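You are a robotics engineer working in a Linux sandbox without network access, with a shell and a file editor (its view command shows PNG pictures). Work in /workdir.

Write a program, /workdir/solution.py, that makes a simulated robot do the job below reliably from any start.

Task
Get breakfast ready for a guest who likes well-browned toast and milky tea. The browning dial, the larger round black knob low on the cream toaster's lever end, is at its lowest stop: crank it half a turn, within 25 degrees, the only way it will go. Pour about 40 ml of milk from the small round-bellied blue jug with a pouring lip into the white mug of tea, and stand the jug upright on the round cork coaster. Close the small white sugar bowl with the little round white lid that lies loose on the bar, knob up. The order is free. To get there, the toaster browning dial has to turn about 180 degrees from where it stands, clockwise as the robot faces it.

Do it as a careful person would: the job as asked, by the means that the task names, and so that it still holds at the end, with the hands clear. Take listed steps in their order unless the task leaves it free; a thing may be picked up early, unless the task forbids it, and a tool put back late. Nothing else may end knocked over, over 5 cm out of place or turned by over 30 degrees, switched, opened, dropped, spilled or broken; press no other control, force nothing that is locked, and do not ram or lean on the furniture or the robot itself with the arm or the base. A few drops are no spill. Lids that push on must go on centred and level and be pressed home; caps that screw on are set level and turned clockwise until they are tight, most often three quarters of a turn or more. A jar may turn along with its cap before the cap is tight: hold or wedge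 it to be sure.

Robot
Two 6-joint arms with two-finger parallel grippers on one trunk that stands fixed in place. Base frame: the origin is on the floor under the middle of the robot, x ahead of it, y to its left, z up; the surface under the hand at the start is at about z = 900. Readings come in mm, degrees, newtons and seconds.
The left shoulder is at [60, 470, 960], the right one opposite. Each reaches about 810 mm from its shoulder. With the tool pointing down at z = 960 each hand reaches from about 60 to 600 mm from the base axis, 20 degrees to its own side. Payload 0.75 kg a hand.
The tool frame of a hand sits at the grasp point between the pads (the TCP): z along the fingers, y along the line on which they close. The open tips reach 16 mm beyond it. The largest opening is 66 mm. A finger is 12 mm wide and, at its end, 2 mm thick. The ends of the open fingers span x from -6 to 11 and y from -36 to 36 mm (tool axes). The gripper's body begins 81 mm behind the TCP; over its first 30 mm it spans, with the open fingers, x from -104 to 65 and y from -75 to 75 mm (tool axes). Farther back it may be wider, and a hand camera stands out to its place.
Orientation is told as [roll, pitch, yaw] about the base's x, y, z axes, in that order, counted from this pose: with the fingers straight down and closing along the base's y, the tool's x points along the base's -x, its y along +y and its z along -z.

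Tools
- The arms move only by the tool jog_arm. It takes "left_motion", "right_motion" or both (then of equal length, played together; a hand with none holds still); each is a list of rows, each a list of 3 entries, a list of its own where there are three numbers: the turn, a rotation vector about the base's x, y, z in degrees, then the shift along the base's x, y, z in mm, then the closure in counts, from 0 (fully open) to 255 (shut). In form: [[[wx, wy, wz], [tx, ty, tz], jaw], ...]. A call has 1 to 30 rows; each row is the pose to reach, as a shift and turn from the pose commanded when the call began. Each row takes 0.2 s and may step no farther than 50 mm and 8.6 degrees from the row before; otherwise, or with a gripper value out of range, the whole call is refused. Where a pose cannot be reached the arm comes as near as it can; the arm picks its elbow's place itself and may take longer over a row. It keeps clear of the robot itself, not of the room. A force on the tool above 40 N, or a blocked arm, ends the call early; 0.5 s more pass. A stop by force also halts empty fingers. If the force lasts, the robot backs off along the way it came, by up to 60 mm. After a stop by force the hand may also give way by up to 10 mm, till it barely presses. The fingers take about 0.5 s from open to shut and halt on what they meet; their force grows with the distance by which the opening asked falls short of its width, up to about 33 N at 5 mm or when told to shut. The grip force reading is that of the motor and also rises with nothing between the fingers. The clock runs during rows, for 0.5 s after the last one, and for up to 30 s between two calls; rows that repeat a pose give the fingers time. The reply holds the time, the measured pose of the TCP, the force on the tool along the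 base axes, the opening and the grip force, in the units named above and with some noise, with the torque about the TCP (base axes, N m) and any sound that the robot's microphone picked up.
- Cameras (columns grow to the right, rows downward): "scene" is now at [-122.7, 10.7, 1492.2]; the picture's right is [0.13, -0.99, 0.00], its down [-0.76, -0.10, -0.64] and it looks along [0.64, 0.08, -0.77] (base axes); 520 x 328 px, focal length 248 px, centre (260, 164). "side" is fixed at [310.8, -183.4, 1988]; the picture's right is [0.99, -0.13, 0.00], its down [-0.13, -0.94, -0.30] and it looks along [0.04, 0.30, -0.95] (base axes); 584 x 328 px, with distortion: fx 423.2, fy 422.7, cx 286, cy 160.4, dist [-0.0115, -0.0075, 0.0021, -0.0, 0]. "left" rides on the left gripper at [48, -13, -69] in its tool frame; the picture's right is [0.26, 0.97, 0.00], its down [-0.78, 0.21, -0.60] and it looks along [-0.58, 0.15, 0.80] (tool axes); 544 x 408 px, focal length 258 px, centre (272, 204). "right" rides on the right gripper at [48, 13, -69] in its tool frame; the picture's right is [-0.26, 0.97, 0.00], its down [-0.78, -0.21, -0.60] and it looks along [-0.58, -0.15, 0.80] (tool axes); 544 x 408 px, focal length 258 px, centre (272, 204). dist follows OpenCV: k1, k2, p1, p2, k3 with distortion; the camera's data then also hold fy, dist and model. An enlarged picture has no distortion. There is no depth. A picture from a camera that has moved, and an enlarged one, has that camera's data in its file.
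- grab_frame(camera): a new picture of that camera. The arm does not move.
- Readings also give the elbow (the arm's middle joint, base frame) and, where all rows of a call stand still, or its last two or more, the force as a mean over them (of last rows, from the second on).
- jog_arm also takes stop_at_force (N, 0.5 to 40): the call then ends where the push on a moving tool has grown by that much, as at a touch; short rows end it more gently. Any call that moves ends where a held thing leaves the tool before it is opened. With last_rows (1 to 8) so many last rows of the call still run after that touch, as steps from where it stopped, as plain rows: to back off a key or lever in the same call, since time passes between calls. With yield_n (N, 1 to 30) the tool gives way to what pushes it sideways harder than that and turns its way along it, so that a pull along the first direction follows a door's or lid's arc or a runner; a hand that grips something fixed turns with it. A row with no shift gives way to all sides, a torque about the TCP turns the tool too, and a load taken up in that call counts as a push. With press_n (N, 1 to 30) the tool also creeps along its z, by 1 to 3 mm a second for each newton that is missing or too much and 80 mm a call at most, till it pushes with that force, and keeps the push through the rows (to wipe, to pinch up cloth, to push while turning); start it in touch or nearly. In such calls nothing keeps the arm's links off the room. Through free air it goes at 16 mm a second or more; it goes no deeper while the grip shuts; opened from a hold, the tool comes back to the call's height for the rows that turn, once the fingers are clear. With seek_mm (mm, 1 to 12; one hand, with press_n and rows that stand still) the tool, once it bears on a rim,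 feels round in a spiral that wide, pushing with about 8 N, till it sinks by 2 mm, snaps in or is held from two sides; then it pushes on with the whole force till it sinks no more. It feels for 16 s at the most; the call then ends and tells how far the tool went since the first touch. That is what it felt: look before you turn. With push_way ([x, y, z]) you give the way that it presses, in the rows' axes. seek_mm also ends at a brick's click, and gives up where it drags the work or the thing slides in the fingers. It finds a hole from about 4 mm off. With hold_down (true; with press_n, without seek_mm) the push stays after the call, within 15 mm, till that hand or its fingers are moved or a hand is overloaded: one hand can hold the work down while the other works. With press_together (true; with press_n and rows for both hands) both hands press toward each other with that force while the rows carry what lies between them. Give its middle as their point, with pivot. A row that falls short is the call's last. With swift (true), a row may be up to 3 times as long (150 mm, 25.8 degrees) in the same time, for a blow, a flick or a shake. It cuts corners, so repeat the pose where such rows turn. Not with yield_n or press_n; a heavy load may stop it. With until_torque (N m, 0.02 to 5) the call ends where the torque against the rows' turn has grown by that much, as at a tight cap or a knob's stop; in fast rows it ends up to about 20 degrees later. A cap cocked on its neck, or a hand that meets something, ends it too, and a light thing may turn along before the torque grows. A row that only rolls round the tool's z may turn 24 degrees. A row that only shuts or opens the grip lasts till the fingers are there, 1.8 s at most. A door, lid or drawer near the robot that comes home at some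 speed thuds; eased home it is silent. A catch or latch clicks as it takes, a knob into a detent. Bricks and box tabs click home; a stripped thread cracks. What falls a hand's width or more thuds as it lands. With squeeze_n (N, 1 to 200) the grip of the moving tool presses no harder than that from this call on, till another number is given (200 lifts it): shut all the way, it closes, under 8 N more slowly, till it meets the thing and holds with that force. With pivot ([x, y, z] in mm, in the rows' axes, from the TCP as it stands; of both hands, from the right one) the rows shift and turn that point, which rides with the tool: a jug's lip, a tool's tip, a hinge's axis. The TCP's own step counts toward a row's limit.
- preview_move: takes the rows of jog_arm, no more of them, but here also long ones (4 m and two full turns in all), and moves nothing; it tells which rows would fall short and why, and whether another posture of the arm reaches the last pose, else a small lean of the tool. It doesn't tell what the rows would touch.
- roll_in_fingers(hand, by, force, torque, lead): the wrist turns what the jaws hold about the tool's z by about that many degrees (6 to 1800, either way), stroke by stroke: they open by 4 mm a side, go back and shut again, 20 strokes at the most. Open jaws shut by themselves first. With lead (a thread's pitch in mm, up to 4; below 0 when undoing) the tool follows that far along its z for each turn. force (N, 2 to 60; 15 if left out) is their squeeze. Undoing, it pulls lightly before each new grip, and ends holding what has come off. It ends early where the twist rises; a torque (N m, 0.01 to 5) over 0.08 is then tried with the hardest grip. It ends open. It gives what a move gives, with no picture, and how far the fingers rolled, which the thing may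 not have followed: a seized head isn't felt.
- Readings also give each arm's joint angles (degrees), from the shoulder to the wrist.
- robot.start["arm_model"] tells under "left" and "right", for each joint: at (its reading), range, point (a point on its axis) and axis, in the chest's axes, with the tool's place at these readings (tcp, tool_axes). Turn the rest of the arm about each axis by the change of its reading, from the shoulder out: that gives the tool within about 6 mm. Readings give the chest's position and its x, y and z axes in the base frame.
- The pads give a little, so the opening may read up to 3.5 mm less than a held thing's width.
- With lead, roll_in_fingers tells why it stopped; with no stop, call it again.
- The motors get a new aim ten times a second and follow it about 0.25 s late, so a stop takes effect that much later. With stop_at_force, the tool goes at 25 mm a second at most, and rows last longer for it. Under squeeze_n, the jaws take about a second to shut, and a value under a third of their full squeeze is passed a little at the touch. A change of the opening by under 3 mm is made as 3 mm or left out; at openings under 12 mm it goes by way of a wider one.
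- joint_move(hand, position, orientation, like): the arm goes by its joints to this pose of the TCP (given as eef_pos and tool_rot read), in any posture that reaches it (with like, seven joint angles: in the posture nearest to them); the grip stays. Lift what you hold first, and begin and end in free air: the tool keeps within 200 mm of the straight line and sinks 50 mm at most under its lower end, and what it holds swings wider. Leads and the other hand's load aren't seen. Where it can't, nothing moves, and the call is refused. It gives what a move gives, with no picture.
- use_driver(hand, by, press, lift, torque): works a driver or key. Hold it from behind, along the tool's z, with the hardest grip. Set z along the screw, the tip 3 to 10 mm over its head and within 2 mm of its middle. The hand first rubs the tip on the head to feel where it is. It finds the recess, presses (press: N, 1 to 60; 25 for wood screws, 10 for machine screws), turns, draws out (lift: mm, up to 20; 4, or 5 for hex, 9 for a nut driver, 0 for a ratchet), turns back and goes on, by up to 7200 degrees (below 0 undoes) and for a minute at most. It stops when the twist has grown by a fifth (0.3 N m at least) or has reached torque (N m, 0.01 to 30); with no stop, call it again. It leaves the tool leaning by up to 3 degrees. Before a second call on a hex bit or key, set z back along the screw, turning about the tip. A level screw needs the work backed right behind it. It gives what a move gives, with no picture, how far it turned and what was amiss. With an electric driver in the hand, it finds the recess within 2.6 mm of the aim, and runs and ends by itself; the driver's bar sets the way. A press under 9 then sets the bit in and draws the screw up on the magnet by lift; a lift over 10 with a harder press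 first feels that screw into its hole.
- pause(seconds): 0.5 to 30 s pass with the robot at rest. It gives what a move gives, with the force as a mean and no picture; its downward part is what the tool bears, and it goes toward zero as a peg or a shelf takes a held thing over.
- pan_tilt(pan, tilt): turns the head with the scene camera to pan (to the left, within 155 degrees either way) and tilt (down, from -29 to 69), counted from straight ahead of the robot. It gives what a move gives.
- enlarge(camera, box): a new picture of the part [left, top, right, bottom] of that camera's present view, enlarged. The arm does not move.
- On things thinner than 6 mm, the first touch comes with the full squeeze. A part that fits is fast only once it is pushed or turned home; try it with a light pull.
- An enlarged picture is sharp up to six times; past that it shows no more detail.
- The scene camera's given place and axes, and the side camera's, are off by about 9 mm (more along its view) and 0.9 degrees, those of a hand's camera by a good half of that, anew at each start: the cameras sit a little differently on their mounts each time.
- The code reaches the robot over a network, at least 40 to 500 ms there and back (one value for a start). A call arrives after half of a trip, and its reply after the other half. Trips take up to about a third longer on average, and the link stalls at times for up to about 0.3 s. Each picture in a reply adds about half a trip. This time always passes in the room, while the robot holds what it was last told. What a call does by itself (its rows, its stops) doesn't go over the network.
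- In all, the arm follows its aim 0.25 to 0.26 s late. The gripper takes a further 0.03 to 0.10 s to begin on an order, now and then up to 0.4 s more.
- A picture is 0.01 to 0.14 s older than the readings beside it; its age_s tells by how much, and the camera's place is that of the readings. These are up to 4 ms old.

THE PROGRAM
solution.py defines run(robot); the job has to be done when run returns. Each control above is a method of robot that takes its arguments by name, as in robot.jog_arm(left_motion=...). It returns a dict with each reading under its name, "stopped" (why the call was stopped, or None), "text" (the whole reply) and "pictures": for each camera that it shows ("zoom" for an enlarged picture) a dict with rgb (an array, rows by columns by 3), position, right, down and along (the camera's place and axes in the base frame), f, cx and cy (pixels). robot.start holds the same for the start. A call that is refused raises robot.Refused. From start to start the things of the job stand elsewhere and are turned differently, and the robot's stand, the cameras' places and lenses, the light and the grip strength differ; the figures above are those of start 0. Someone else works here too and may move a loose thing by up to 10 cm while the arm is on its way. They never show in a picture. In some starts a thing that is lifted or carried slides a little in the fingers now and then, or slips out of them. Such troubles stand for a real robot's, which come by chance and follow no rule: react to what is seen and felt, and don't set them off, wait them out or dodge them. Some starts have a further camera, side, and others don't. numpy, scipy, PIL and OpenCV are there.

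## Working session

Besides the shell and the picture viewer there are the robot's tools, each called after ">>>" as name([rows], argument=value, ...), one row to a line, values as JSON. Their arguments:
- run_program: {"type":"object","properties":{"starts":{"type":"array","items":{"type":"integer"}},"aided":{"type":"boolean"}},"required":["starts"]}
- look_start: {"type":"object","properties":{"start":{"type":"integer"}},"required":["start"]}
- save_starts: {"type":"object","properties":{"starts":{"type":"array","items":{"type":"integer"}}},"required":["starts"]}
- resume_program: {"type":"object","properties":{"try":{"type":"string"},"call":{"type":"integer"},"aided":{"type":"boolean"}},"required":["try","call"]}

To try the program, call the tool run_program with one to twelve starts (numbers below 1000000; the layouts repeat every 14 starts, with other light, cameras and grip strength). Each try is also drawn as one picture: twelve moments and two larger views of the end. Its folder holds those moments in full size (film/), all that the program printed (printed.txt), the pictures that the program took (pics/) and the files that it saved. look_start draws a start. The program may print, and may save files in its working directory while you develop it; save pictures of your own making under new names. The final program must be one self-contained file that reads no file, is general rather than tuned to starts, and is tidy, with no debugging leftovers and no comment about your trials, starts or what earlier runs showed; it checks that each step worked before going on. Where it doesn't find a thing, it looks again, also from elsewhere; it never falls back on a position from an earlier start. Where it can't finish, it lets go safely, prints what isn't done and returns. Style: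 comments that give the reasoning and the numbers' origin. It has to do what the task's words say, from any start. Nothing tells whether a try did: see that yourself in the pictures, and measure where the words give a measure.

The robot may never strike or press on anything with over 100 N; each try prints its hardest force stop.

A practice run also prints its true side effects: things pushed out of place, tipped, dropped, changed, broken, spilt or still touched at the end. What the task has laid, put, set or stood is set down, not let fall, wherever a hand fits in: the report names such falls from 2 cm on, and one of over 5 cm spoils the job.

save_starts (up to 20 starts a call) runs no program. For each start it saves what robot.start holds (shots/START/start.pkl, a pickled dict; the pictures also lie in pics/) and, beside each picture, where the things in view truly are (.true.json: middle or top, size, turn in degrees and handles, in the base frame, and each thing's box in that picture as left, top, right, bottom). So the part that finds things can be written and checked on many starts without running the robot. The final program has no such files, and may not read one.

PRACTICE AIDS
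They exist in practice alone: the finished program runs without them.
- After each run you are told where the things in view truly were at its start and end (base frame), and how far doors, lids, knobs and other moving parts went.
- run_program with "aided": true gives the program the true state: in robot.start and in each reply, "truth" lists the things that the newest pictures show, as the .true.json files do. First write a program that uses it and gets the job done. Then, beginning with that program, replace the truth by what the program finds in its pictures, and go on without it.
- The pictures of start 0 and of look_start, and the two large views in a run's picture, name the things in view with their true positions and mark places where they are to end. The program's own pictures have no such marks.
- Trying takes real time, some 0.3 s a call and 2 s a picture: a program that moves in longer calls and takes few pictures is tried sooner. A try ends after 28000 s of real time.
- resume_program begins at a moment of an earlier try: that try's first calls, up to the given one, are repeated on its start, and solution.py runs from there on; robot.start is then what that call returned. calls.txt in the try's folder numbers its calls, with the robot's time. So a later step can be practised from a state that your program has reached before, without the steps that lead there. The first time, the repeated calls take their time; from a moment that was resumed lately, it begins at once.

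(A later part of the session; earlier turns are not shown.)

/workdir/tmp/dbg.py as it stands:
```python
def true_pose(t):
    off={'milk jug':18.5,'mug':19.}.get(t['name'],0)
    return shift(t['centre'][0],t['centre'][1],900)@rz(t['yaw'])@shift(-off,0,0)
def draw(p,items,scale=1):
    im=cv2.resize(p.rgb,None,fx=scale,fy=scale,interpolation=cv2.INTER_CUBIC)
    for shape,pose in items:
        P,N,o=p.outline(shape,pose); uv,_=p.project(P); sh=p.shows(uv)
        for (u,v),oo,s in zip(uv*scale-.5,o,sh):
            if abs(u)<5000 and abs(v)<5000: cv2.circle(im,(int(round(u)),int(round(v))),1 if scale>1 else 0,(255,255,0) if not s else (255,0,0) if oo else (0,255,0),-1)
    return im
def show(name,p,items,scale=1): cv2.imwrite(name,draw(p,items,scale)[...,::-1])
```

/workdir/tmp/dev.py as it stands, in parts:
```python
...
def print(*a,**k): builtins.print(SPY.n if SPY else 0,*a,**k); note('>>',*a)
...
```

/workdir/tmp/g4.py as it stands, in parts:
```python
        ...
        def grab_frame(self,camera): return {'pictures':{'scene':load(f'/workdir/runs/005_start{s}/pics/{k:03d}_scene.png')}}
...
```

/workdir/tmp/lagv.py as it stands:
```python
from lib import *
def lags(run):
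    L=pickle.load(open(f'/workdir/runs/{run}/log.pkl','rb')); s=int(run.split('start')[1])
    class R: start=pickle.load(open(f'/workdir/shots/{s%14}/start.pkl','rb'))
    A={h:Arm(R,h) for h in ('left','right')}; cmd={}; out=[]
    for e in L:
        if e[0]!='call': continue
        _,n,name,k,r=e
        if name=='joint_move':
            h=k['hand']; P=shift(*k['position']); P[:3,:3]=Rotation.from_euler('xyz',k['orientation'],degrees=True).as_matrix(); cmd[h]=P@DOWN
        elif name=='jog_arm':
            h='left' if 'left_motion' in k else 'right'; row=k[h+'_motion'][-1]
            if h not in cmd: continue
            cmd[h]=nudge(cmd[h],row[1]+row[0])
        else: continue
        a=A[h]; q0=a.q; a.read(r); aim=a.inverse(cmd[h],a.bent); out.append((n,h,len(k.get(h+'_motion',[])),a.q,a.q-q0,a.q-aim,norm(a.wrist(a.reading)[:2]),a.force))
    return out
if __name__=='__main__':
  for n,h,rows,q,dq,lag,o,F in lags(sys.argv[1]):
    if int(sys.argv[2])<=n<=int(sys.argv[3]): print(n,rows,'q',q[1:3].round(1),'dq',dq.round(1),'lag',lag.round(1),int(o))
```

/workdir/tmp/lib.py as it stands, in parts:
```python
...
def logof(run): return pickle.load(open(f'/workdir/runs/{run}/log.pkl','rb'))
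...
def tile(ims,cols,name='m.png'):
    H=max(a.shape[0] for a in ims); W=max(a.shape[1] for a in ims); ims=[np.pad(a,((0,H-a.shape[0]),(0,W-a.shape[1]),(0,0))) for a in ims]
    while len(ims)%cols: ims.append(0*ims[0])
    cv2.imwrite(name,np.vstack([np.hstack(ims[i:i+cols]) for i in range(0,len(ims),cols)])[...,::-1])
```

>>> run_program(starts=[0,5,9,11])

```text
start 0: the program ran to its end; ended at 300 s after 274 calls; force stops 0; side effects: none; picture: runs/011_start0/film.png
truly, at the start (base frame, mm): sugar bowl lid middle [525.0, -84.0, 918.0], turned -172.0 degrees; sugar bowl middle [348.0, -21.0, 932.0], turned 54.0 degrees; toaster browning dial middle [582.0, 350.0, 938.0], turned to 0.0 degrees (shut 0.0, open 250.0); milk jug middle [361.0, 245.0, 950.0], turned 147.0 degrees; mug middle [495.0, 50.0, 947.0], turned 116.0 degrees; coaster middle [386.0, 408.0, 903.0], turned -71.0 degrees; slice of bread middle [439.0, -430.0, 913.0]; side plate middle [440.0, -430.0, 910.0], turned -90.0 degrees; tealight middle [610.0, -510.0, 908.0], turned -90.0 degrees; toaster cancel button middle [585.0, 410.0, 938.0], slid to -0.0 (shut 0.0, open 2.0)
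truly, at the end (base frame, mm): sugar bowl lid middle [348.0, -21.0, 976.0], turned -153.0 degrees; sugar bowl middle [348.0, -21.0, 932.0], turned 54.0 degrees; toaster browning dial middle [581.0, 351.0, 938.0], turned to 180.5 degrees (shut 0.0, open 250.0); milk jug middle [406.0, 414.0, 956.0], turned 16.0 degrees; mug middle [495.0, 50.0, 947.0], turned 117.0 degrees; coaster middle [386.0, 408.0, 903.0], turned -71.0 degrees; slice of bread middle [439.0, -430.0, 913.0]; side plate middle [440.0, -430.0, 910.0], turned -90.0 degrees; tealight middle [610.0, -510.0, 908.0], turned -90.0 degrees
truly, parts that move: toaster browning dial turns from 0 (shut) to 250 (open) degrees: 0 at the start, 0 to 180.5 on the way, 180.5 at the end; toaster cancel button slides from 0 (shut) to 2 (open) mm: -0 at the start, -0 to -0 on the way, -0 at the end; toaster lever slides from 0 (shut) to 76 (open) mm: -0 at the start, -0 to -0 on the way, -0 at the end; top bar drawer slides from 0 (shut) to 390 (open) mm: 0 at the start, 0 to 0 on the way, 0 at the end; dial turns from 0 (shut) to 355 (open) degrees: 0 at the start, 0 to 0 on the way, 0 at the end; middle bar drawer slides from 0 (shut) to 390 (open) mm: 0 at the start, 0 to 0 on the way, 0 at the end; kettle switch turns from 0 (shut) to 14 (open) degrees: 0 at the start, 0 to 0 on the way, 0 at the end; kettle lid turns from 0 (shut) to 82 (open) degrees: -0 at the start, -0 to -0 on the way, -0 at the end
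105 take jug left [383.9 236.8] dip 45 aside 47
118 pour [  1.3 230.   10. ]
186 poured 39.7 tilt 72.4
211 take lid right [525.4 -81.6] dip 70 aside -140
270 lid check 0.6044361293601828 0.7205860215182845 1.7150285581345235 [-0.1 -0.6 -0.5  0.8  1.5 -0. ]
274 lid check 0.6031179512343887 0.4982116148800529 1.5865741461165834 [-0.  -0.3 -0.5  0.8  1.4 -0. ]
274 Done: dial turned 180 degrees, 39 ml poured, jug and lid in place.
274 robot t 299 real 605 cpu 34

start 5: the program ran to its end; ended at 721 s after 1155 calls; force stops 0; side effects: milk jug tipped; spilled 86 ml or g; milk jug was dropped, not set down; something was spilt; picture: runs/011_start5/film.png
truly, at the start (base frame, mm): sugar bowl lid middle [470.0, -245.0, 918.0], turned -132.0 degrees; sugar bowl middle [483.0, -42.0, 932.0], turned -87.0 degrees; toaster browning dial middle [532.0, 350.0, 938.0], turned to 0.0 degrees (shut 0.0, open 250.0); milk jug middle [414.0, 157.0, 950.0], turned -90.0 degrees; mug middle [554.0, 123.0, 947.0], turned 148.0 degrees; coaster middle [297.0, 430.0, 903.0], turned -116.0 degrees; slice of bread middle [389.0, -430.0, 913.0]; side plate middle [390.0, -430.0, 910.0], turned -90.0 degrees; tealight middle [560.0, -510.0, 908.0], turned -90.0 degrees; toaster cancel button middle [535.0, 410.0, 938.0], slid to -0.0 (shut 0.0, open 2.0); toaster lever middle [641.0, 380.0, 1026.0], slid to -0.0 (shut 0.0, open 76.0); kitchen scale middle [550.0, -750.0, 909.0], turned -90.0 degrees
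truly, at the end (base frame, mm): sugar bowl lid middle [470.0, -245.0, 918.0], turned -132.0 degrees; sugar bowl middle [483.0, -42.0, 932.0], turned -87.0 degrees; toaster browning dial middle [531.0, 350.0, 938.0], turned to 179.5 degrees (shut 0.0, open 250.0); milk jug middle [448.0, 135.0, 929.0], turned -154.0 degrees; mug middle [554.0, 124.0, 947.0], turned 148.0 degrees; coaster middle [297.0, 430.0, 903.0], turned -116.0 degrees; slice of bread middle [389.0, -430.0, 913.0]; side plate middle [390.0, -430.0, 910.0], turned -90.0 degrees; toaster lever middle [640.0, 380.0, 1026.0], slid to -0.0 (shut 0.0, open 76.0); tealight middle [560.0, -510.0, 908.0], turned -90.0 degrees; toaster middle [671.0, 380.0, 995.0], turned -90.0 degrees
truly, parts that move: toaster browning dial turns from 0 (shut) to 250 (open) degrees: 0 at the start, 0 to 179.5 on the way, 179.5 at the end; toaster cancel button slides from 0 (shut) to 2 (open) mm: -0 at the start, -0 to -0 on the way, -0 at the end; toaster lever slides from 0 (shut) to 76 (open) mm: -0 at the start, -0 to -0 on the way, -0 at the end; kitchen scale tare button slides from 0 (shut) to 2 (open) mm: -0 at the start, -0 to -0 on the way, -0 at the end; top bar drawer slides from 0 (shut) to 390 (open) mm: 0 at the start, 0 to 0 on the way, 0 at the end; dial turns from 0 (shut) to 355 (open) degrees: 0 at the start, 0 to 0 on the way, 0 at the end; middle bar drawer slides from 0 (shut) to 390 (open) mm: 0 at the start, 0 to 0 on the way, 0 at the end; kettle switch turns from 0 (shut) to 14 (open) degrees: 0 at the start, 0 to 0 on the way, 0 at the end
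 the held thing left the tool; the commanded pose is now the measured one.
142 Trouble with the milk: a move of the left arm was refused: it found no way there; nothing moved.
186 Trouble with the milk: a move of the left arm was refused: it found no way there; nothing moved.
230 Trouble with the milk: a move of the left arm was refused: it found no way there; nothing moved.
274 Trouble with the milk: a move of the left arm was refused: it found no way there; nothing moved.
318 Trouble with the milk: a move of the left arm was refused: it found no way there; nothing moved.
365 Trouble with the lid: a move of the left arm was refused: it found no way there; nothing moved.
409 Trouble with the lid: a move of the left arm was refused: it found no way there; nothing moved.
453 Trouble with the lid: a move of the left arm was refused: it found no way there; nothing moved.
497 Trouble with the lid: a move of the left arm was refused: it found no way there; nothing moved.
541 Trouble with the lid: a move of the left arm was refused: it found no way there; nothing moved.
585 Trouble with the lid: a move of the left arm was refused: it found no way there; nothing moved.
629 Trouble with the milk: a move of the left arm was refused: it found no way there; nothing moved.
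673 Trouble with the milk: a move of the left arm was refused: it found no way there; nothing moved.
717 Trouble with the milk: a move of the left arm was refused: it found no way there; nothing moved.
761 Trouble with the milk: a move of the left arm was refused: it found no way there; nothing moved.
805 Trouble with the milk: a move of the left arm was refused: it found no way there; nothing moved.
852 Trouble with the milk: a move of the left arm was refused: it found no way there; nothing moved.
896 Trouble with the lid: a move of the left arm was refused: it found no way there; nothing moved.
940 Trouble with the lid: a move of the left arm was refused: it found no way there; nothing moved.
984 Trouble with the lid: a move of the left arm was refused: it found no way there; nothing moved.
1028 Trouble with the lid: a move of the left arm was refused: it found no way there; nothing moved.
1072 Trouble with the lid: a move of the left arm was refused: it found no way there; nothing moved.
1116 Trouble with the lid: a move of the left arm was refused: it found no way there; nothing moved.
1132 Not done: the milk could not be checked; the lid could not be checked.
1132 robot t 713 real 2081 cpu 239

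start 9: the program ran to its end; ended at 363 s after 279 calls; force stops 1, the hardest at 40 N; side effects: none; picture: runs/011_start9/film.png
truly, at the start (base frame, mm): sugar bowl lid middle [447.0, -310.0, 918.0], turned -16.0 degrees; sugar bowl middle [307.0, -113.0, 932.0], turned -94.0 degrees; toaster browning dial middle [532.0, 250.0, 938.0], turned to 0.0 degrees (shut 0.0, open 250.0); milk jug middle [503.0, 52.0, 950.0], turned -130.0 degrees; mug middle [548.0, -130.0, 947.0], turned 31.0 degrees; coaster middle [289.0, 221.0, 903.0], turned -32.0 degrees; slice of bread middle [389.0, -530.0, 913.0]; side plate middle [390.0, -530.0, 910.0], turned -90.0 degrees; tealight middle [560.0, -610.0, 908.0], turned -90.0 degrees; toaster lever middle [641.0, 280.0, 1026.0], slid to -0.0 (shut 0.0, open 76.0); teaspoon middle [615.0, -340.0, 907.0], turned -82.0 degrees
truly, at the end (base frame, mm): sugar bowl lid middle [307.0, -112.0, 976.0], turned 14.0 degrees; sugar bowl middle [307.0, -113.0, 932.0], turned -95.0 degrees; toaster browning dial middle [530.0, 252.0, 938.0], turned to 178.9 degrees (shut 0.0, open 250.0); milk jug middle [301.0, 239.0, 956.0], turned 76.0 degrees; mug middle [548.0, -130.0, 947.0], turned 31.0 degrees; coaster middle [292.0, 218.0, 903.0], turned -33.0 degrees; slice of bread middle [389.0, -530.0, 913.0]; side plate middle [390.0, -530.0, 910.0], turned -90.0 degrees; tealight middle [560.0, -610.0, 908.0], turned -90.0 degrees
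truly, parts that move: toaster browning dial turns from 0 (shut) to 250 (open) degrees: 0 at the start, 0 to 178.9 on the way, 178.9 at the end; toaster lever slides from 0 (shut) to 76 (open) mm: -0 at the start, -0 to -0 on the way, -0 at the end; toaster cancel button slides from 0 (shut) to 2 (open) mm: -0 at the start, -0 to -0 on the way, -0 at the end; top bar drawer slides from 0 (shut) to 390 (open) mm: 0 at the start, 0 to 0 on the way, 0 at the end; dial turns from 0 (shut) to 355 (open) degrees: 0 at the start, 0 to 0 on the way, 0 at the end; middle bar drawer slides from 0 (shut) to 390 (open) mm: 0 at the start, 0 to 0 on the way, 0 at the end; kettle switch turns from 0 (shut) to 14 (open) degrees: 0 at the start, 0 to 0 on the way, 0 at the end; kettle lid turns from 0 (shut) to 82 (open) degrees: -0 at the start, -0 to -0 on the way, -0 at the end
72 take jug right [524.3  62.4] dip 25 aside -22
92 pour [  1.2 120.  -10. ]
139 poured 39.7 tilt 66.4
147 STOPPED stopped in row 4 (right hand): the force on the tool passed its limit at 40 N (the readings are from after the stop); the commanded pose is now the measured one
147 Trouble with the milk: the right arm was stopped: stopped in row 4 (right hand): the force on the tool passed its limit at 40 N (the readings are from after the stop); the commanded pose is now the measured one.
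171 take jug left [524.1  64.4] dip 45 aside -47
217 take lid right [ 443.4 -307.2] dip 70 aside -160
275 lid check 0.6501067828982913 0.6967675547898742 1.9883003611441152 [-0.7  0.1 -0.2  1.5 -1.3  0. ]
279 lid check 0.6513034099753735 0.3806260264588082 1.4261554212602057 [ 0.6  0.2 -0.6  1.1  1.   0. ]
279 Done: dial turned 181 degrees, 36 ml poured, jug and lid in place.
279 robot t 361 real 799 cpu 41

start 11: the program ran to its end; ended at 415 s after 358 calls; force stops 0; side effects: none; picture: runs/011_start11/film.png
truly, at the start (base frame, mm): sugar bowl lid middle [460.0, -377.0, 918.0], turned -180.0 degrees; sugar bowl middle [349.0, -187.0, 932.0], turned -171.0 degrees; toaster browning dial middle [582.0, 200.0, 938.0], turned to 0.0 degrees (shut 0.0, open 250.0); milk jug middle [447.0, 49.0, 950.0], turned -60.0 degrees; mug middle [617.0, -101.0, 947.0], turned -129.0 degrees; coaster middle [437.0, 248.0, 903.0], turned 74.0 degrees; slice of bread middle [439.0, -580.0, 913.0]; side plate middle [440.0, -580.0, 910.0], turned -90.0 degrees; toaster cancel button middle [585.0, 260.0, 938.0], slid to -0.0 (shut 0.0, open 2.0); tealight middle [610.0, -660.0, 908.0], turned -90.0 degrees; teaspoon middle [665.0, -390.0, 907.0], turned -82.0 degrees
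truly, at the end (base frame, mm): sugar bowl lid middle [348.0, -186.0, 976.0], turned -149.0 degrees; sugar bowl middle [349.0, -187.0, 932.0], turned -171.0 degrees; toaster browning dial middle [580.0, 201.0, 938.0], turned to 177.0 degrees (shut 0.0, open 250.0); milk jug middle [434.0, 265.0, 956.0], turned 121.0 degrees; mug middle [617.0, -101.0, 947.0], turned -129.0 degrees; coaster middle [437.0, 248.0, 903.0], turned 74.0 degrees; slice of bread middle [439.0, -580.0, 913.0]; side plate middle [440.0, -580.0, 910.0], turned -90.0 degrees
truly, parts that move: toaster browning dial turns from 0 (shut) to 250 (open) degrees: 0 at the start, 0 to 177 on the way, 177 at the end; toaster cancel button slides from 0 (shut) to 2 (open) mm: -0 at the start, -0 to -0 on the way, -0 at the end; toaster lever slides from 0 (shut) to 76 (open) mm: -0 at the start, -0 to -0 on the way, -0 at the end; top bar drawer slides from 0 (shut) to 390 (open) mm: 0 at the start, 0 to 0 on the way, 0 at the end; dial turns from 0 (shut) to 355 (open) degrees: 0 at the start, 0 to 0 on the way, 0 at the end; middle bar drawer slides from 0 (shut) to 390 (open) mm: 0 at the start, 0 to 0 on the way, 0 at the end; kettle switch turns from 0 (shut) to 14 (open) degrees: 0 at the start, 0 to 0 on the way, 0 at the end; kettle lid turns from 0 (shut) to 82 (open) degrees: -0 at the start, -0 to -0 on the way, -0 at the end
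84 take jug right [439.7  66.1] dip 45 aside -47
98 pour [  3.6 130.  -28. ]
131 Trouble with the milk: the mug is not where it was.
155 take jug right [440.7  69. ] dip 45 aside -47
173 pour [  3.7 130.  -28. ]
237 poured 40.6 tilt 71.7
264 take jug left [400.9 -41. ] dip 45 aside -47
314 take lid right [ 450.4 -370.5] dip 60 aside -160
354 lid check 0.7679146649832631 0.5629255968805207 2.209462303231998 [ 0.2  0.2 -0.9  1.4  1.7  0. ]
358 lid check 0.7544523828929954 0.5709589735866202 2.195324638238742 [ 0.2  0.2 -0.9  1.3  1.7  0. ]
358 Done: dial turned 181 degrees, 36 ml poured, jug and lid in place.
358 robot t 412 real 879 cpu 47
```

```bash
cd /workdir; awk '$1>=72 && $1<=143' runs/011_start5/detail.txt | cut -c1-220 | grep -v "fit.*head.*identify" | head -60; grep -n "" runs/011_start5/calls.txt | sed -n 80,102p | cut -c1-200
```

```text
76 update ('mug', True, array([537.7, 117.1, 900. ])) ('jug', True, array([388.7, 178.7, 900. ])) ('sugar bowl', True, array([455.8, -36.4, 900. ])) ('toaster', True, array([503.9, 347.7, 900. ])) ('lid', True, array([ 4
78   fit MUG head confirm q0.71 s1.00 z1.0 [ 0.1 -0.   0.4  0.1  0.7 -0.1]
78   tea 67.5
78 measure True 67.5 ml 0.0 tilt 42.0
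78 >> take jug left [388.7 178.7] dip 45 aside -47
81 travel left [-0.3 -0.8 -2.6  0.1 -0.   0.2] clear 67.0
82   fit JUG hand sight q0.81 s0.60 z1.3 [-6.7 -3.  -0.2  0.1  0.4 -0.3]
83 settle [-0.5 -0.2  0. ] [-0.3  0.1  0.2]
84   fit JUG hand sight q0.95 s0.63 z0.7 [-1.4 -0.7 -0.4 -0.1 -0.  -1.2]
85 settle [-0.1  0.5 -0.2] [-0.2 -0.   0.1]
86   fit JUG hand sight q0.96 s0.43 z0.4 [-0.2 -0.3 -0.4 -0.   0.1 -0.6]
88 settle [-0.1  0.6 -1. ] [-0.7  0.1  0.8]
89 set_jaw 255 59.2
90   fit JUG hand check_grip q0.96 s0.40 z0.3 [-0.6 -0.5  0.2 -0.2  0.1 -0.4]
92   fit JUG hand check_grip q0.95 s0.40 z0.0 [ 0.  -0.1  0.  -0.  -0.  -0.1]
92 grip vs plan [-0.8  0.3 -0.8  0.6 -0.4  1. ]
92 >> pour [  1.3  60.  -10. ]
93 >> STOPPED stopped in row 13 (left hand): the held thing left the tool; the commanded pose is now the measured one
93 ['heard: thud']
93 >> Trouble with the milk: the left arm was stopped: stopped in row 13 (left hand): the held thing left the tool; the commanded pose is now the measured one.
94 set_jaw 100 40.1
95 set_jaw 0 66.0
98 travel left [ 0.8 -0.1 -0.8  0.   0.1  0.1] clear 233.0
114 update ('mug', True, array([539. , 117.3, 900. ])) ('jug', False, array([396.2, 169.6, 900. ])) ('sugar bowl', False, array([455.8, -36.4, 900. ])) ('toaster', True, array([504., 348., 900.])) ('lid', True, array([ 4
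142 >> Trouble with the milk: a move of the left arm was refused: it found no way there; nothing moved.
80:80 109.9 s joint_move
81:81 110.8 s jog_arm
82:82 111.0 s grab_frame
83:83 113.5 s jog_arm
84:84 113.7 s grab_frame
85:85 115.9 s jog_arm
86:86 116.1 s grab_frame
87:87 117.2 s jog_arm
88:88 118.3 s jog_arm
89:89 119.8 s jog_arm
90:90 120.0 s grab_frame
91:91 121.9 s jog_arm
92:92 122.1 s grab_frame
93:93 126.4 s jog_arm
94:94 127.9 s jog_arm
95:95 129.4 s jog_arm
96:96 130.4 s jog_arm
97:97 132.5 s joint_move
98:98 133.6 s jog_arm
99:99 133.8 s grab_frame
100:100 134.1 s enlarge
101:101 134.9 s enlarge
102:102 135.3 s enlarge
```

View /workdir/runs/011_start5/film.png

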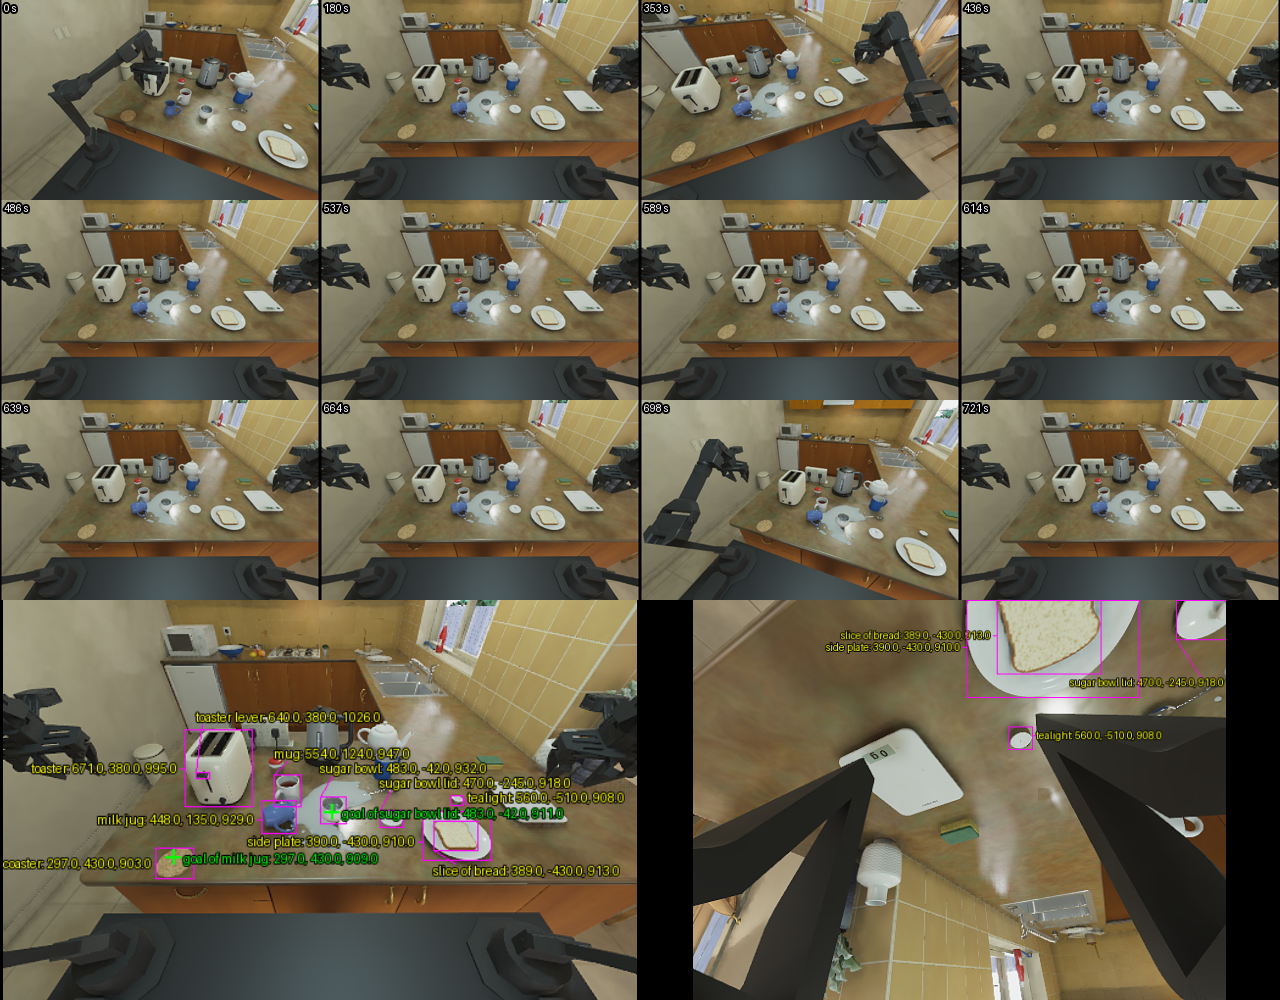

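```bash
cd /workdir/tmp && python3 - <<'E'
from lib import *
L=logof('011_start5'); C={e[1]:e for e in L if e[0]=='call'}
for n in (89,91,93):
    r=C[n][4]; print(n,r['t'],r['left_eef_pos'],r['left_tool_rot'],r['left_width'],r['left_gripper_force'],r['left_force'])
print(np.array([w[0]+w[1] for w in C[93][3]['left_motion']]).round(0)[:16]); print(C[93][4]['text'][:900])
ims=[list(C[n][4]['pictures'].values())[0]['rgb'] for n in (90,92)]
for n in range(100,104): ims.append(list(C[n][4]['pictures'].values())[0]['rgb'])
tile(ims,3)
L=logof('011_start9'); C={e[1]:e for e in L if e[0]=='call'}
for n in range(139,150):
    r=C[n][4]; print(n,C[n][2],r.get('right_eef_pos'),r.get('right_width'),r.get('right_force'),len(C[n][3].get('right_motion',[])))
E
awk '$1>=139 && $1<=155' ../runs/011_start9/detail.txt | cut -c1-200; python3 lagv.py 011_start9 139 147; ls ../runs/011_start5/film | head -30
```

```text
89 119.8 [419.1, 174.4, 998.2] [0.9, -47.3, 40.6] 59.2 23.6 [4.0, -8.6, -0.5]
91 121.9 [417.6, 174.8, 1015.6] [1.3, -46.9, 40.4] 59.2 23.5 [-0.1, 0.5, -12.0]
93 126.4 [426.9, 172.0, 1168.5] [0.0, -45.9, 38.9] 0.0 18.5 [-1.0, 1.0, -0.2]
[[ -0.   0.   0.  -0.   0.   5.]
 [ -0.   0.   0.  -1.   1.  14.]
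 [ -0.   0.   0.  -2.   2.  29.]
 [ -0.   0.   0.  -2.   4.  45.]
 [ -0.   0.   1.  -3.   5.  59.]
 [ -0.   0.   1.  -3.   6.  73.]
 [  1.   1.   1.  -2.   5.  79.]
 [  2.   1.   1.  -1.   3.  86.]
 [  2.   2.   1.  -1.   4. 101.]
 [  2.   2.   2.  -2.   4. 115.]
 [  1.   2.   2.  -3.   5. 130.]
 [  1.   2.  -1.   6.  -0. 131.]
 [  1.   2.  -4.  14.  -3. 131.]
 [  1.   2.  -6.  21.  -6. 131.]
 [  1.   2.  -9.  29.  -9. 131.]
 [  2.   2. -11.  36. -13. 132.]]
t: 126.4
left_eef_pos: [426.9, 172.0, 1168.5]
left_tool_rot: [0.0, -45.9, 38.9]
left_force: [-1.0, 1.0, -0.2]
left_moment: [0.06, 0.12, 0.18]
left_width: 0.0
left_gripper_force: 18.5
left_joint angles: [56.6, 25.4, 0.0, 44.8, -48.5, 107.6, 79.0]
left_elbow: [160.2, 317.7, 1205.8]
right_eef_pos: [290.9, -519.8, 1212.1]
right_tool_rot: [0.0, -19.4, -10.0]
right_force: [0.9, 0.3, 0.1]
right_moment: [-0.02, -0.03, -0.01]
right_width: 66.0
right_gripper_force: 0.0
right_joint angles: [-13.1, -28.5, 0.0, 88.9, 1.1, 100.3, -2.8]
right_elbow: [-28.1, -449.0, 1252.1]
left joints allow a turn about the tool's z of: [250.0, -90.0]
chest position: [-0.0, -0.1, 960.1]
chest axes: [[1.0, 0.0, 0.0], [0.0, 1.0, 0.0], [0.0, 0.0, 1.0]]
head pan, tilt: [0.0, 42.1]
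heard: thud
stopped in row 13 (left hand): the held thing left the tool; the commanded pose is now the measured one
139 jog_arm [581.7, -123.3, 1171.8] 58.5 [30.7, 12.4, 8.6] 22
140 grab_frame None None None 0
141 jog_arm [333.5, 198.4, 1034.5] 58.5 [-16.0, -27.6, -6.2] 30
142 jog_arm [297.0, 221.1, 1021.7] 58.5 [-12.6, -27.8, -5.8] 4
143 grab_frame None None None 0
144 grab_frame None None None 0
145 enlarge None None None 0
146 enlarge None None None 0
147 jog_arm [290.1, 216.6, 991.8] 58.5 [-12.6, -25.1, -4.5] 4
148 grab_frame None None None 0
149 joint_move [289.7, 216.6, 991.3] 58.5 [9.7, 19.6, -2.3] 0
139 travel right [ 0.4 -0.1 -1.5 -0.6  0.2 -0. ] clear 76.0
139 >> poured 39.7 tilt 66.4
140   fit JUG hand check_grip q0.94 s0.33 z0.4 [ 0.5  0.9  0.3  0.4 -0.2  0.9]
142 travel right [-1.2  0.3 -1.9 -0.2 -0.1 -0.2] clear 28.0
143   fit JUG hand check_grip q0.96 s0.32 z0.2 [ 0.2 -0.3 -0.1 -0.3 -0.3 -0.2]
145   fit JUG head watch_load q0.80 s0.51 z2.0 [ 7.1  4.7  5.   0.9  0.6 -0.4]
146   fit COASTER head confirm q0.76 s0.77 z0.1 [ 0.1 -0.  -0.   0.1  0.  -0. ]
147 >> STOPPED stopped in row 4 (right hand): the force on the tool passed its limit at 40 N (the readings are from after the stop); the commanded pose is now the measured one
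147 >> Trouble with the milk: the right arm was stopped: stopped in row 4 (right hand): the force on the tool passed its limit at 40 N (the readings are from after the stop); the commanded pose is now
148   fit JUG hand check_grip q0.96 s0.31 z0.2 [-0.   0.2 -0.   0.2  0.   0.6]
150 travel right [-0.2 -1.5 -5.3 -0.1  0.8 -0.2] clear 81.0
155 settle [-0.4  1.3 -1.4] [0.1 0.4 0. ]
00_0s.png
01_180s.png
02_353s.png
03_436s.png
04_486s.png
05_537s.png
06_589s.png
07_614s.png
08_639s.png
09_664s.png
10_698s.png
11_721s.pngTraceback (most recent call last):
  File "/workdir/tmp/lagv.py", line 19, in <module>
    for n,h,rows,q,dq,lag,o,F in lags(sys.argv[1]):
                                 ~~~~^^^^^^^^^^^^^
  File "/workdir/tmp/lagv.py", line 16, in lags
    a=A[h]; q0=a.q; a.read(r); aim=a.inverse(cmd[h],a.bent); out.append((n,h,len(k.get(h+'_motion',[])),a.q,a.q-q0,a.q-aim,norm(a.wrist(a.reading)[:2]),a.force))
                                                                                                                                                        ^^^^^^^
AttributeError: 'Arm' object has no attribute 'force'
```

View /workdir/tmp/m.png

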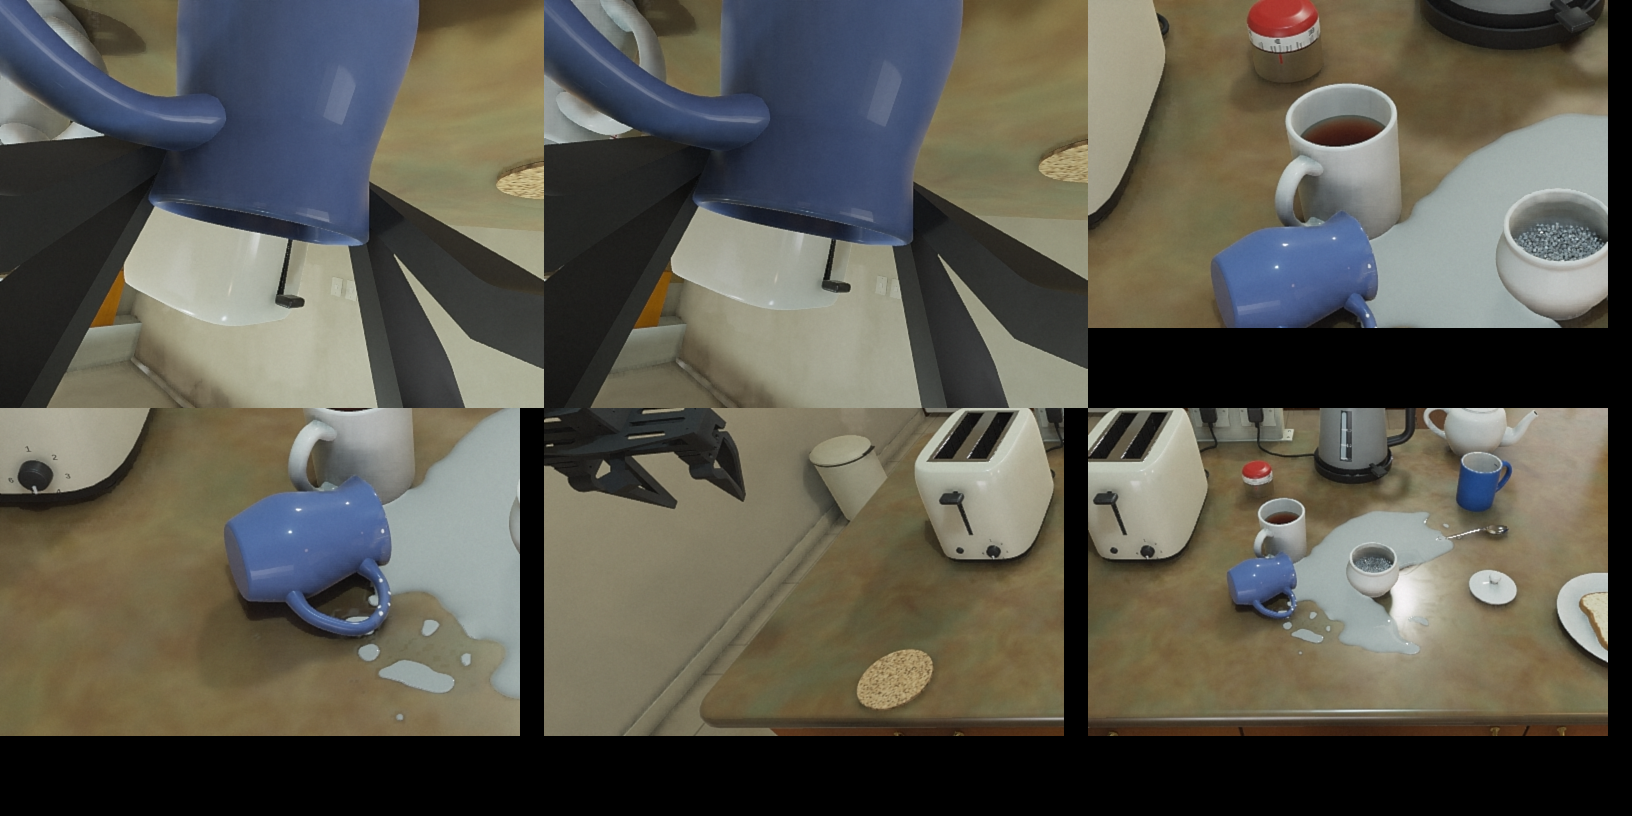

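```bash
cd /workdir && sed -i 's/,a.force))/,r[h+"_force"]))/' tmp/lagv.py && cat > solution.py <<'E'
import numpy as np, cv2
def run(robot):
    ims=[]
    for i in range(12):
        r=robot.jog_arm(left_motion=[[[0,0,0],[0,0,14],255]])
        print(i,r['t'],r['left_eef_pos'],r['left_width'],r['left_gripper_force'],r['stopped'],[l for l in r['text'].split('\n') if 'heard' in l])
        ims.append(robot.grab_frame(camera='left')['pictures']['left']['rgb'])
        if r['stopped'] or r['left_width']<20: break
    while len(ims)%4: ims.append(0*ims[0])
    cv2.imwrite('lift.jpg',cv2.resize(np.vstack([np.hstack(ims[i:i+4]) for i in range(0,len(ims),4)]),None,fx=.7,fy=.7)[...,::-1])
E
cd tmp; python3 lagv.py 011_start9 139 147
```

```text
139 22 q [25.9 52.7] dq [  0.4  -1.8   3.6  23.1 -25.7  28.5] lag [-0.1  3.7 -0.7 -1.2  0.9  0.4] 479
141 30 q [44.5 47.1] dq [ 39.4  18.6  -5.6  -7.  -22.1   7.7] lag [-0.   0.8  1.2 -0.3  0.3  0. ] 552
142 4 q [46.9 45. ] dq [ 3.8  2.4 -2.1 -1.9 -1.3  2.5] lag [-0.   0.8  1.2 -0.3  0.4  0.2] 559
147 4 q [46.6 50.5] dq [ 0.1 -0.4  5.5  5.1 -2.2 -6.1] lag [-0.   4.6 -0.3 -2.4  1.   1.9] 556
```

>>> resume_program(try="011_start5", call=92)

```text
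start 5: the program ran to its end; ended at 132 s after 16 calls; force stops 0; side effects: spilled 4 ml or g; milk jug was dropped, not set down; something was spilt; picture: runs/012_start5/film.png
truly, at the start (base frame, mm): sugar bowl lid middle [470.0, -245.0, 918.0], turned -132.0 degrees; sugar bowl middle [483.0, -42.0, 932.0], turned -87.0 degrees; toaster browning dial middle [532.0, 350.0, 938.0], turned to 0.0 degrees (shut 0.0, open 250.0); milk jug middle [414.0, 157.0, 950.0], turned -90.0 degrees; mug middle [554.0, 123.0, 947.0], turned 148.0 degrees; coaster middle [297.0, 430.0, 903.0], turned -116.0 degrees; slice of bread middle [389.0, -430.0, 913.0]; side plate middle [390.0, -430.0, 910.0], turned -90.0 degrees; tealight middle [560.0, -510.0, 908.0], turned -90.0 degrees; toaster cancel button middle [535.0, 410.0, 938.0], slid to -0.0 (shut 0.0, open 2.0); toaster lever middle [641.0, 380.0, 1026.0], slid to -0.0 (shut 0.0, open 76.0); kitchen scale middle [550.0, -750.0, 909.0], turned -90.0 degrees
truly, at the end (base frame, mm): sugar bowl lid middle [470.0, -245.0, 918.0], turned -132.0 degrees; sugar bowl middle [483.0, -42.0, 932.0], turned -87.0 degrees; toaster browning dial middle [531.0, 350.0, 938.0], turned to 179.5 degrees (shut 0.0, open 250.0); milk jug middle [420.0, 185.0, 950.0], turned -102.0 degrees; mug middle [554.0, 123.0, 947.0], turned 148.0 degrees; coaster middle [297.0, 430.0, 903.0], turned -116.0 degrees; slice of bread middle [389.0, -430.0, 913.0]; toaster lever middle [640.0, 380.0, 1026.0], slid to -0.0 (shut 0.0, open 76.0); side plate middle [390.0, -430.0, 910.0], turned -90.0 degrees; toaster cancel button middle [535.0, 410.0, 938.0], slid to -0.0 (shut 0.0, open 2.0); toaster middle [671.0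, 380.0, 995.0], turned -90.0 degrees; dial middle [770.0, 190.0, 948.0], turned to 0.0 degrees (shut 0.0, open 355.0); tealight middle [560.0, -510.0, 908.0], turned -90.0 degrees; kitchen timer middle [770.0, 190.0, 917.0], turned -90.0 degrees
truly, parts that move: toaster browning dial turns from 0 (shut) to 250 (open) degrees: 0 at the start, 0 to 179.5 on the way, 179.5 at the end; toaster cancel button slides from 0 (shut) to 2 (open) mm: -0 at the start, -0 to -0 on the way, -0 at the end; toaster lever slides from 0 (shut) to 76 (open) mm: -0 at the start, -0 to -0 on the way, -0 at the end; top bar drawer slides from 0 (shut) to 390 (open) mm: 0 at the start, 0 to 0 on the way, 0 at the end; dial turns from 0 (shut) to 355 (open) degrees: 0 at the start, 0 to 0 on the way, 0 at the end; middle bar drawer slides from 0 (shut) to 390 (open) mm: 0 at the start, 0 to 0 on the way, 0 at the end
0 123.1 [417.7, 174.2, 1029.6] 59.2 24.2 None []
1 124.2 [418.3, 173.3, 1043.2] 59.2 24.3 None []
2 125.4 [417.9, 172.6, 1057.0] 59.2 24.4 None []
3 126.5 [418.2, 171.7, 1070.0] 59.2 24.2 None []
4 127.7 [418.5, 171.1, 1085.9] 59.2 24.1 None []
5 128.8 [418.5, 170.8, 1103.6] 59.2 24.1 None []
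6 130.0 [418.2, 171.3, 1121.8] 59.2 24.8 None []
7 132.0 [417.7, 173.6, 1147.2] 0.0 19.1 stopped in row 1 (left hand): the held thing left the tool; the commanded pose is now the measured one ['heard: thud']
```

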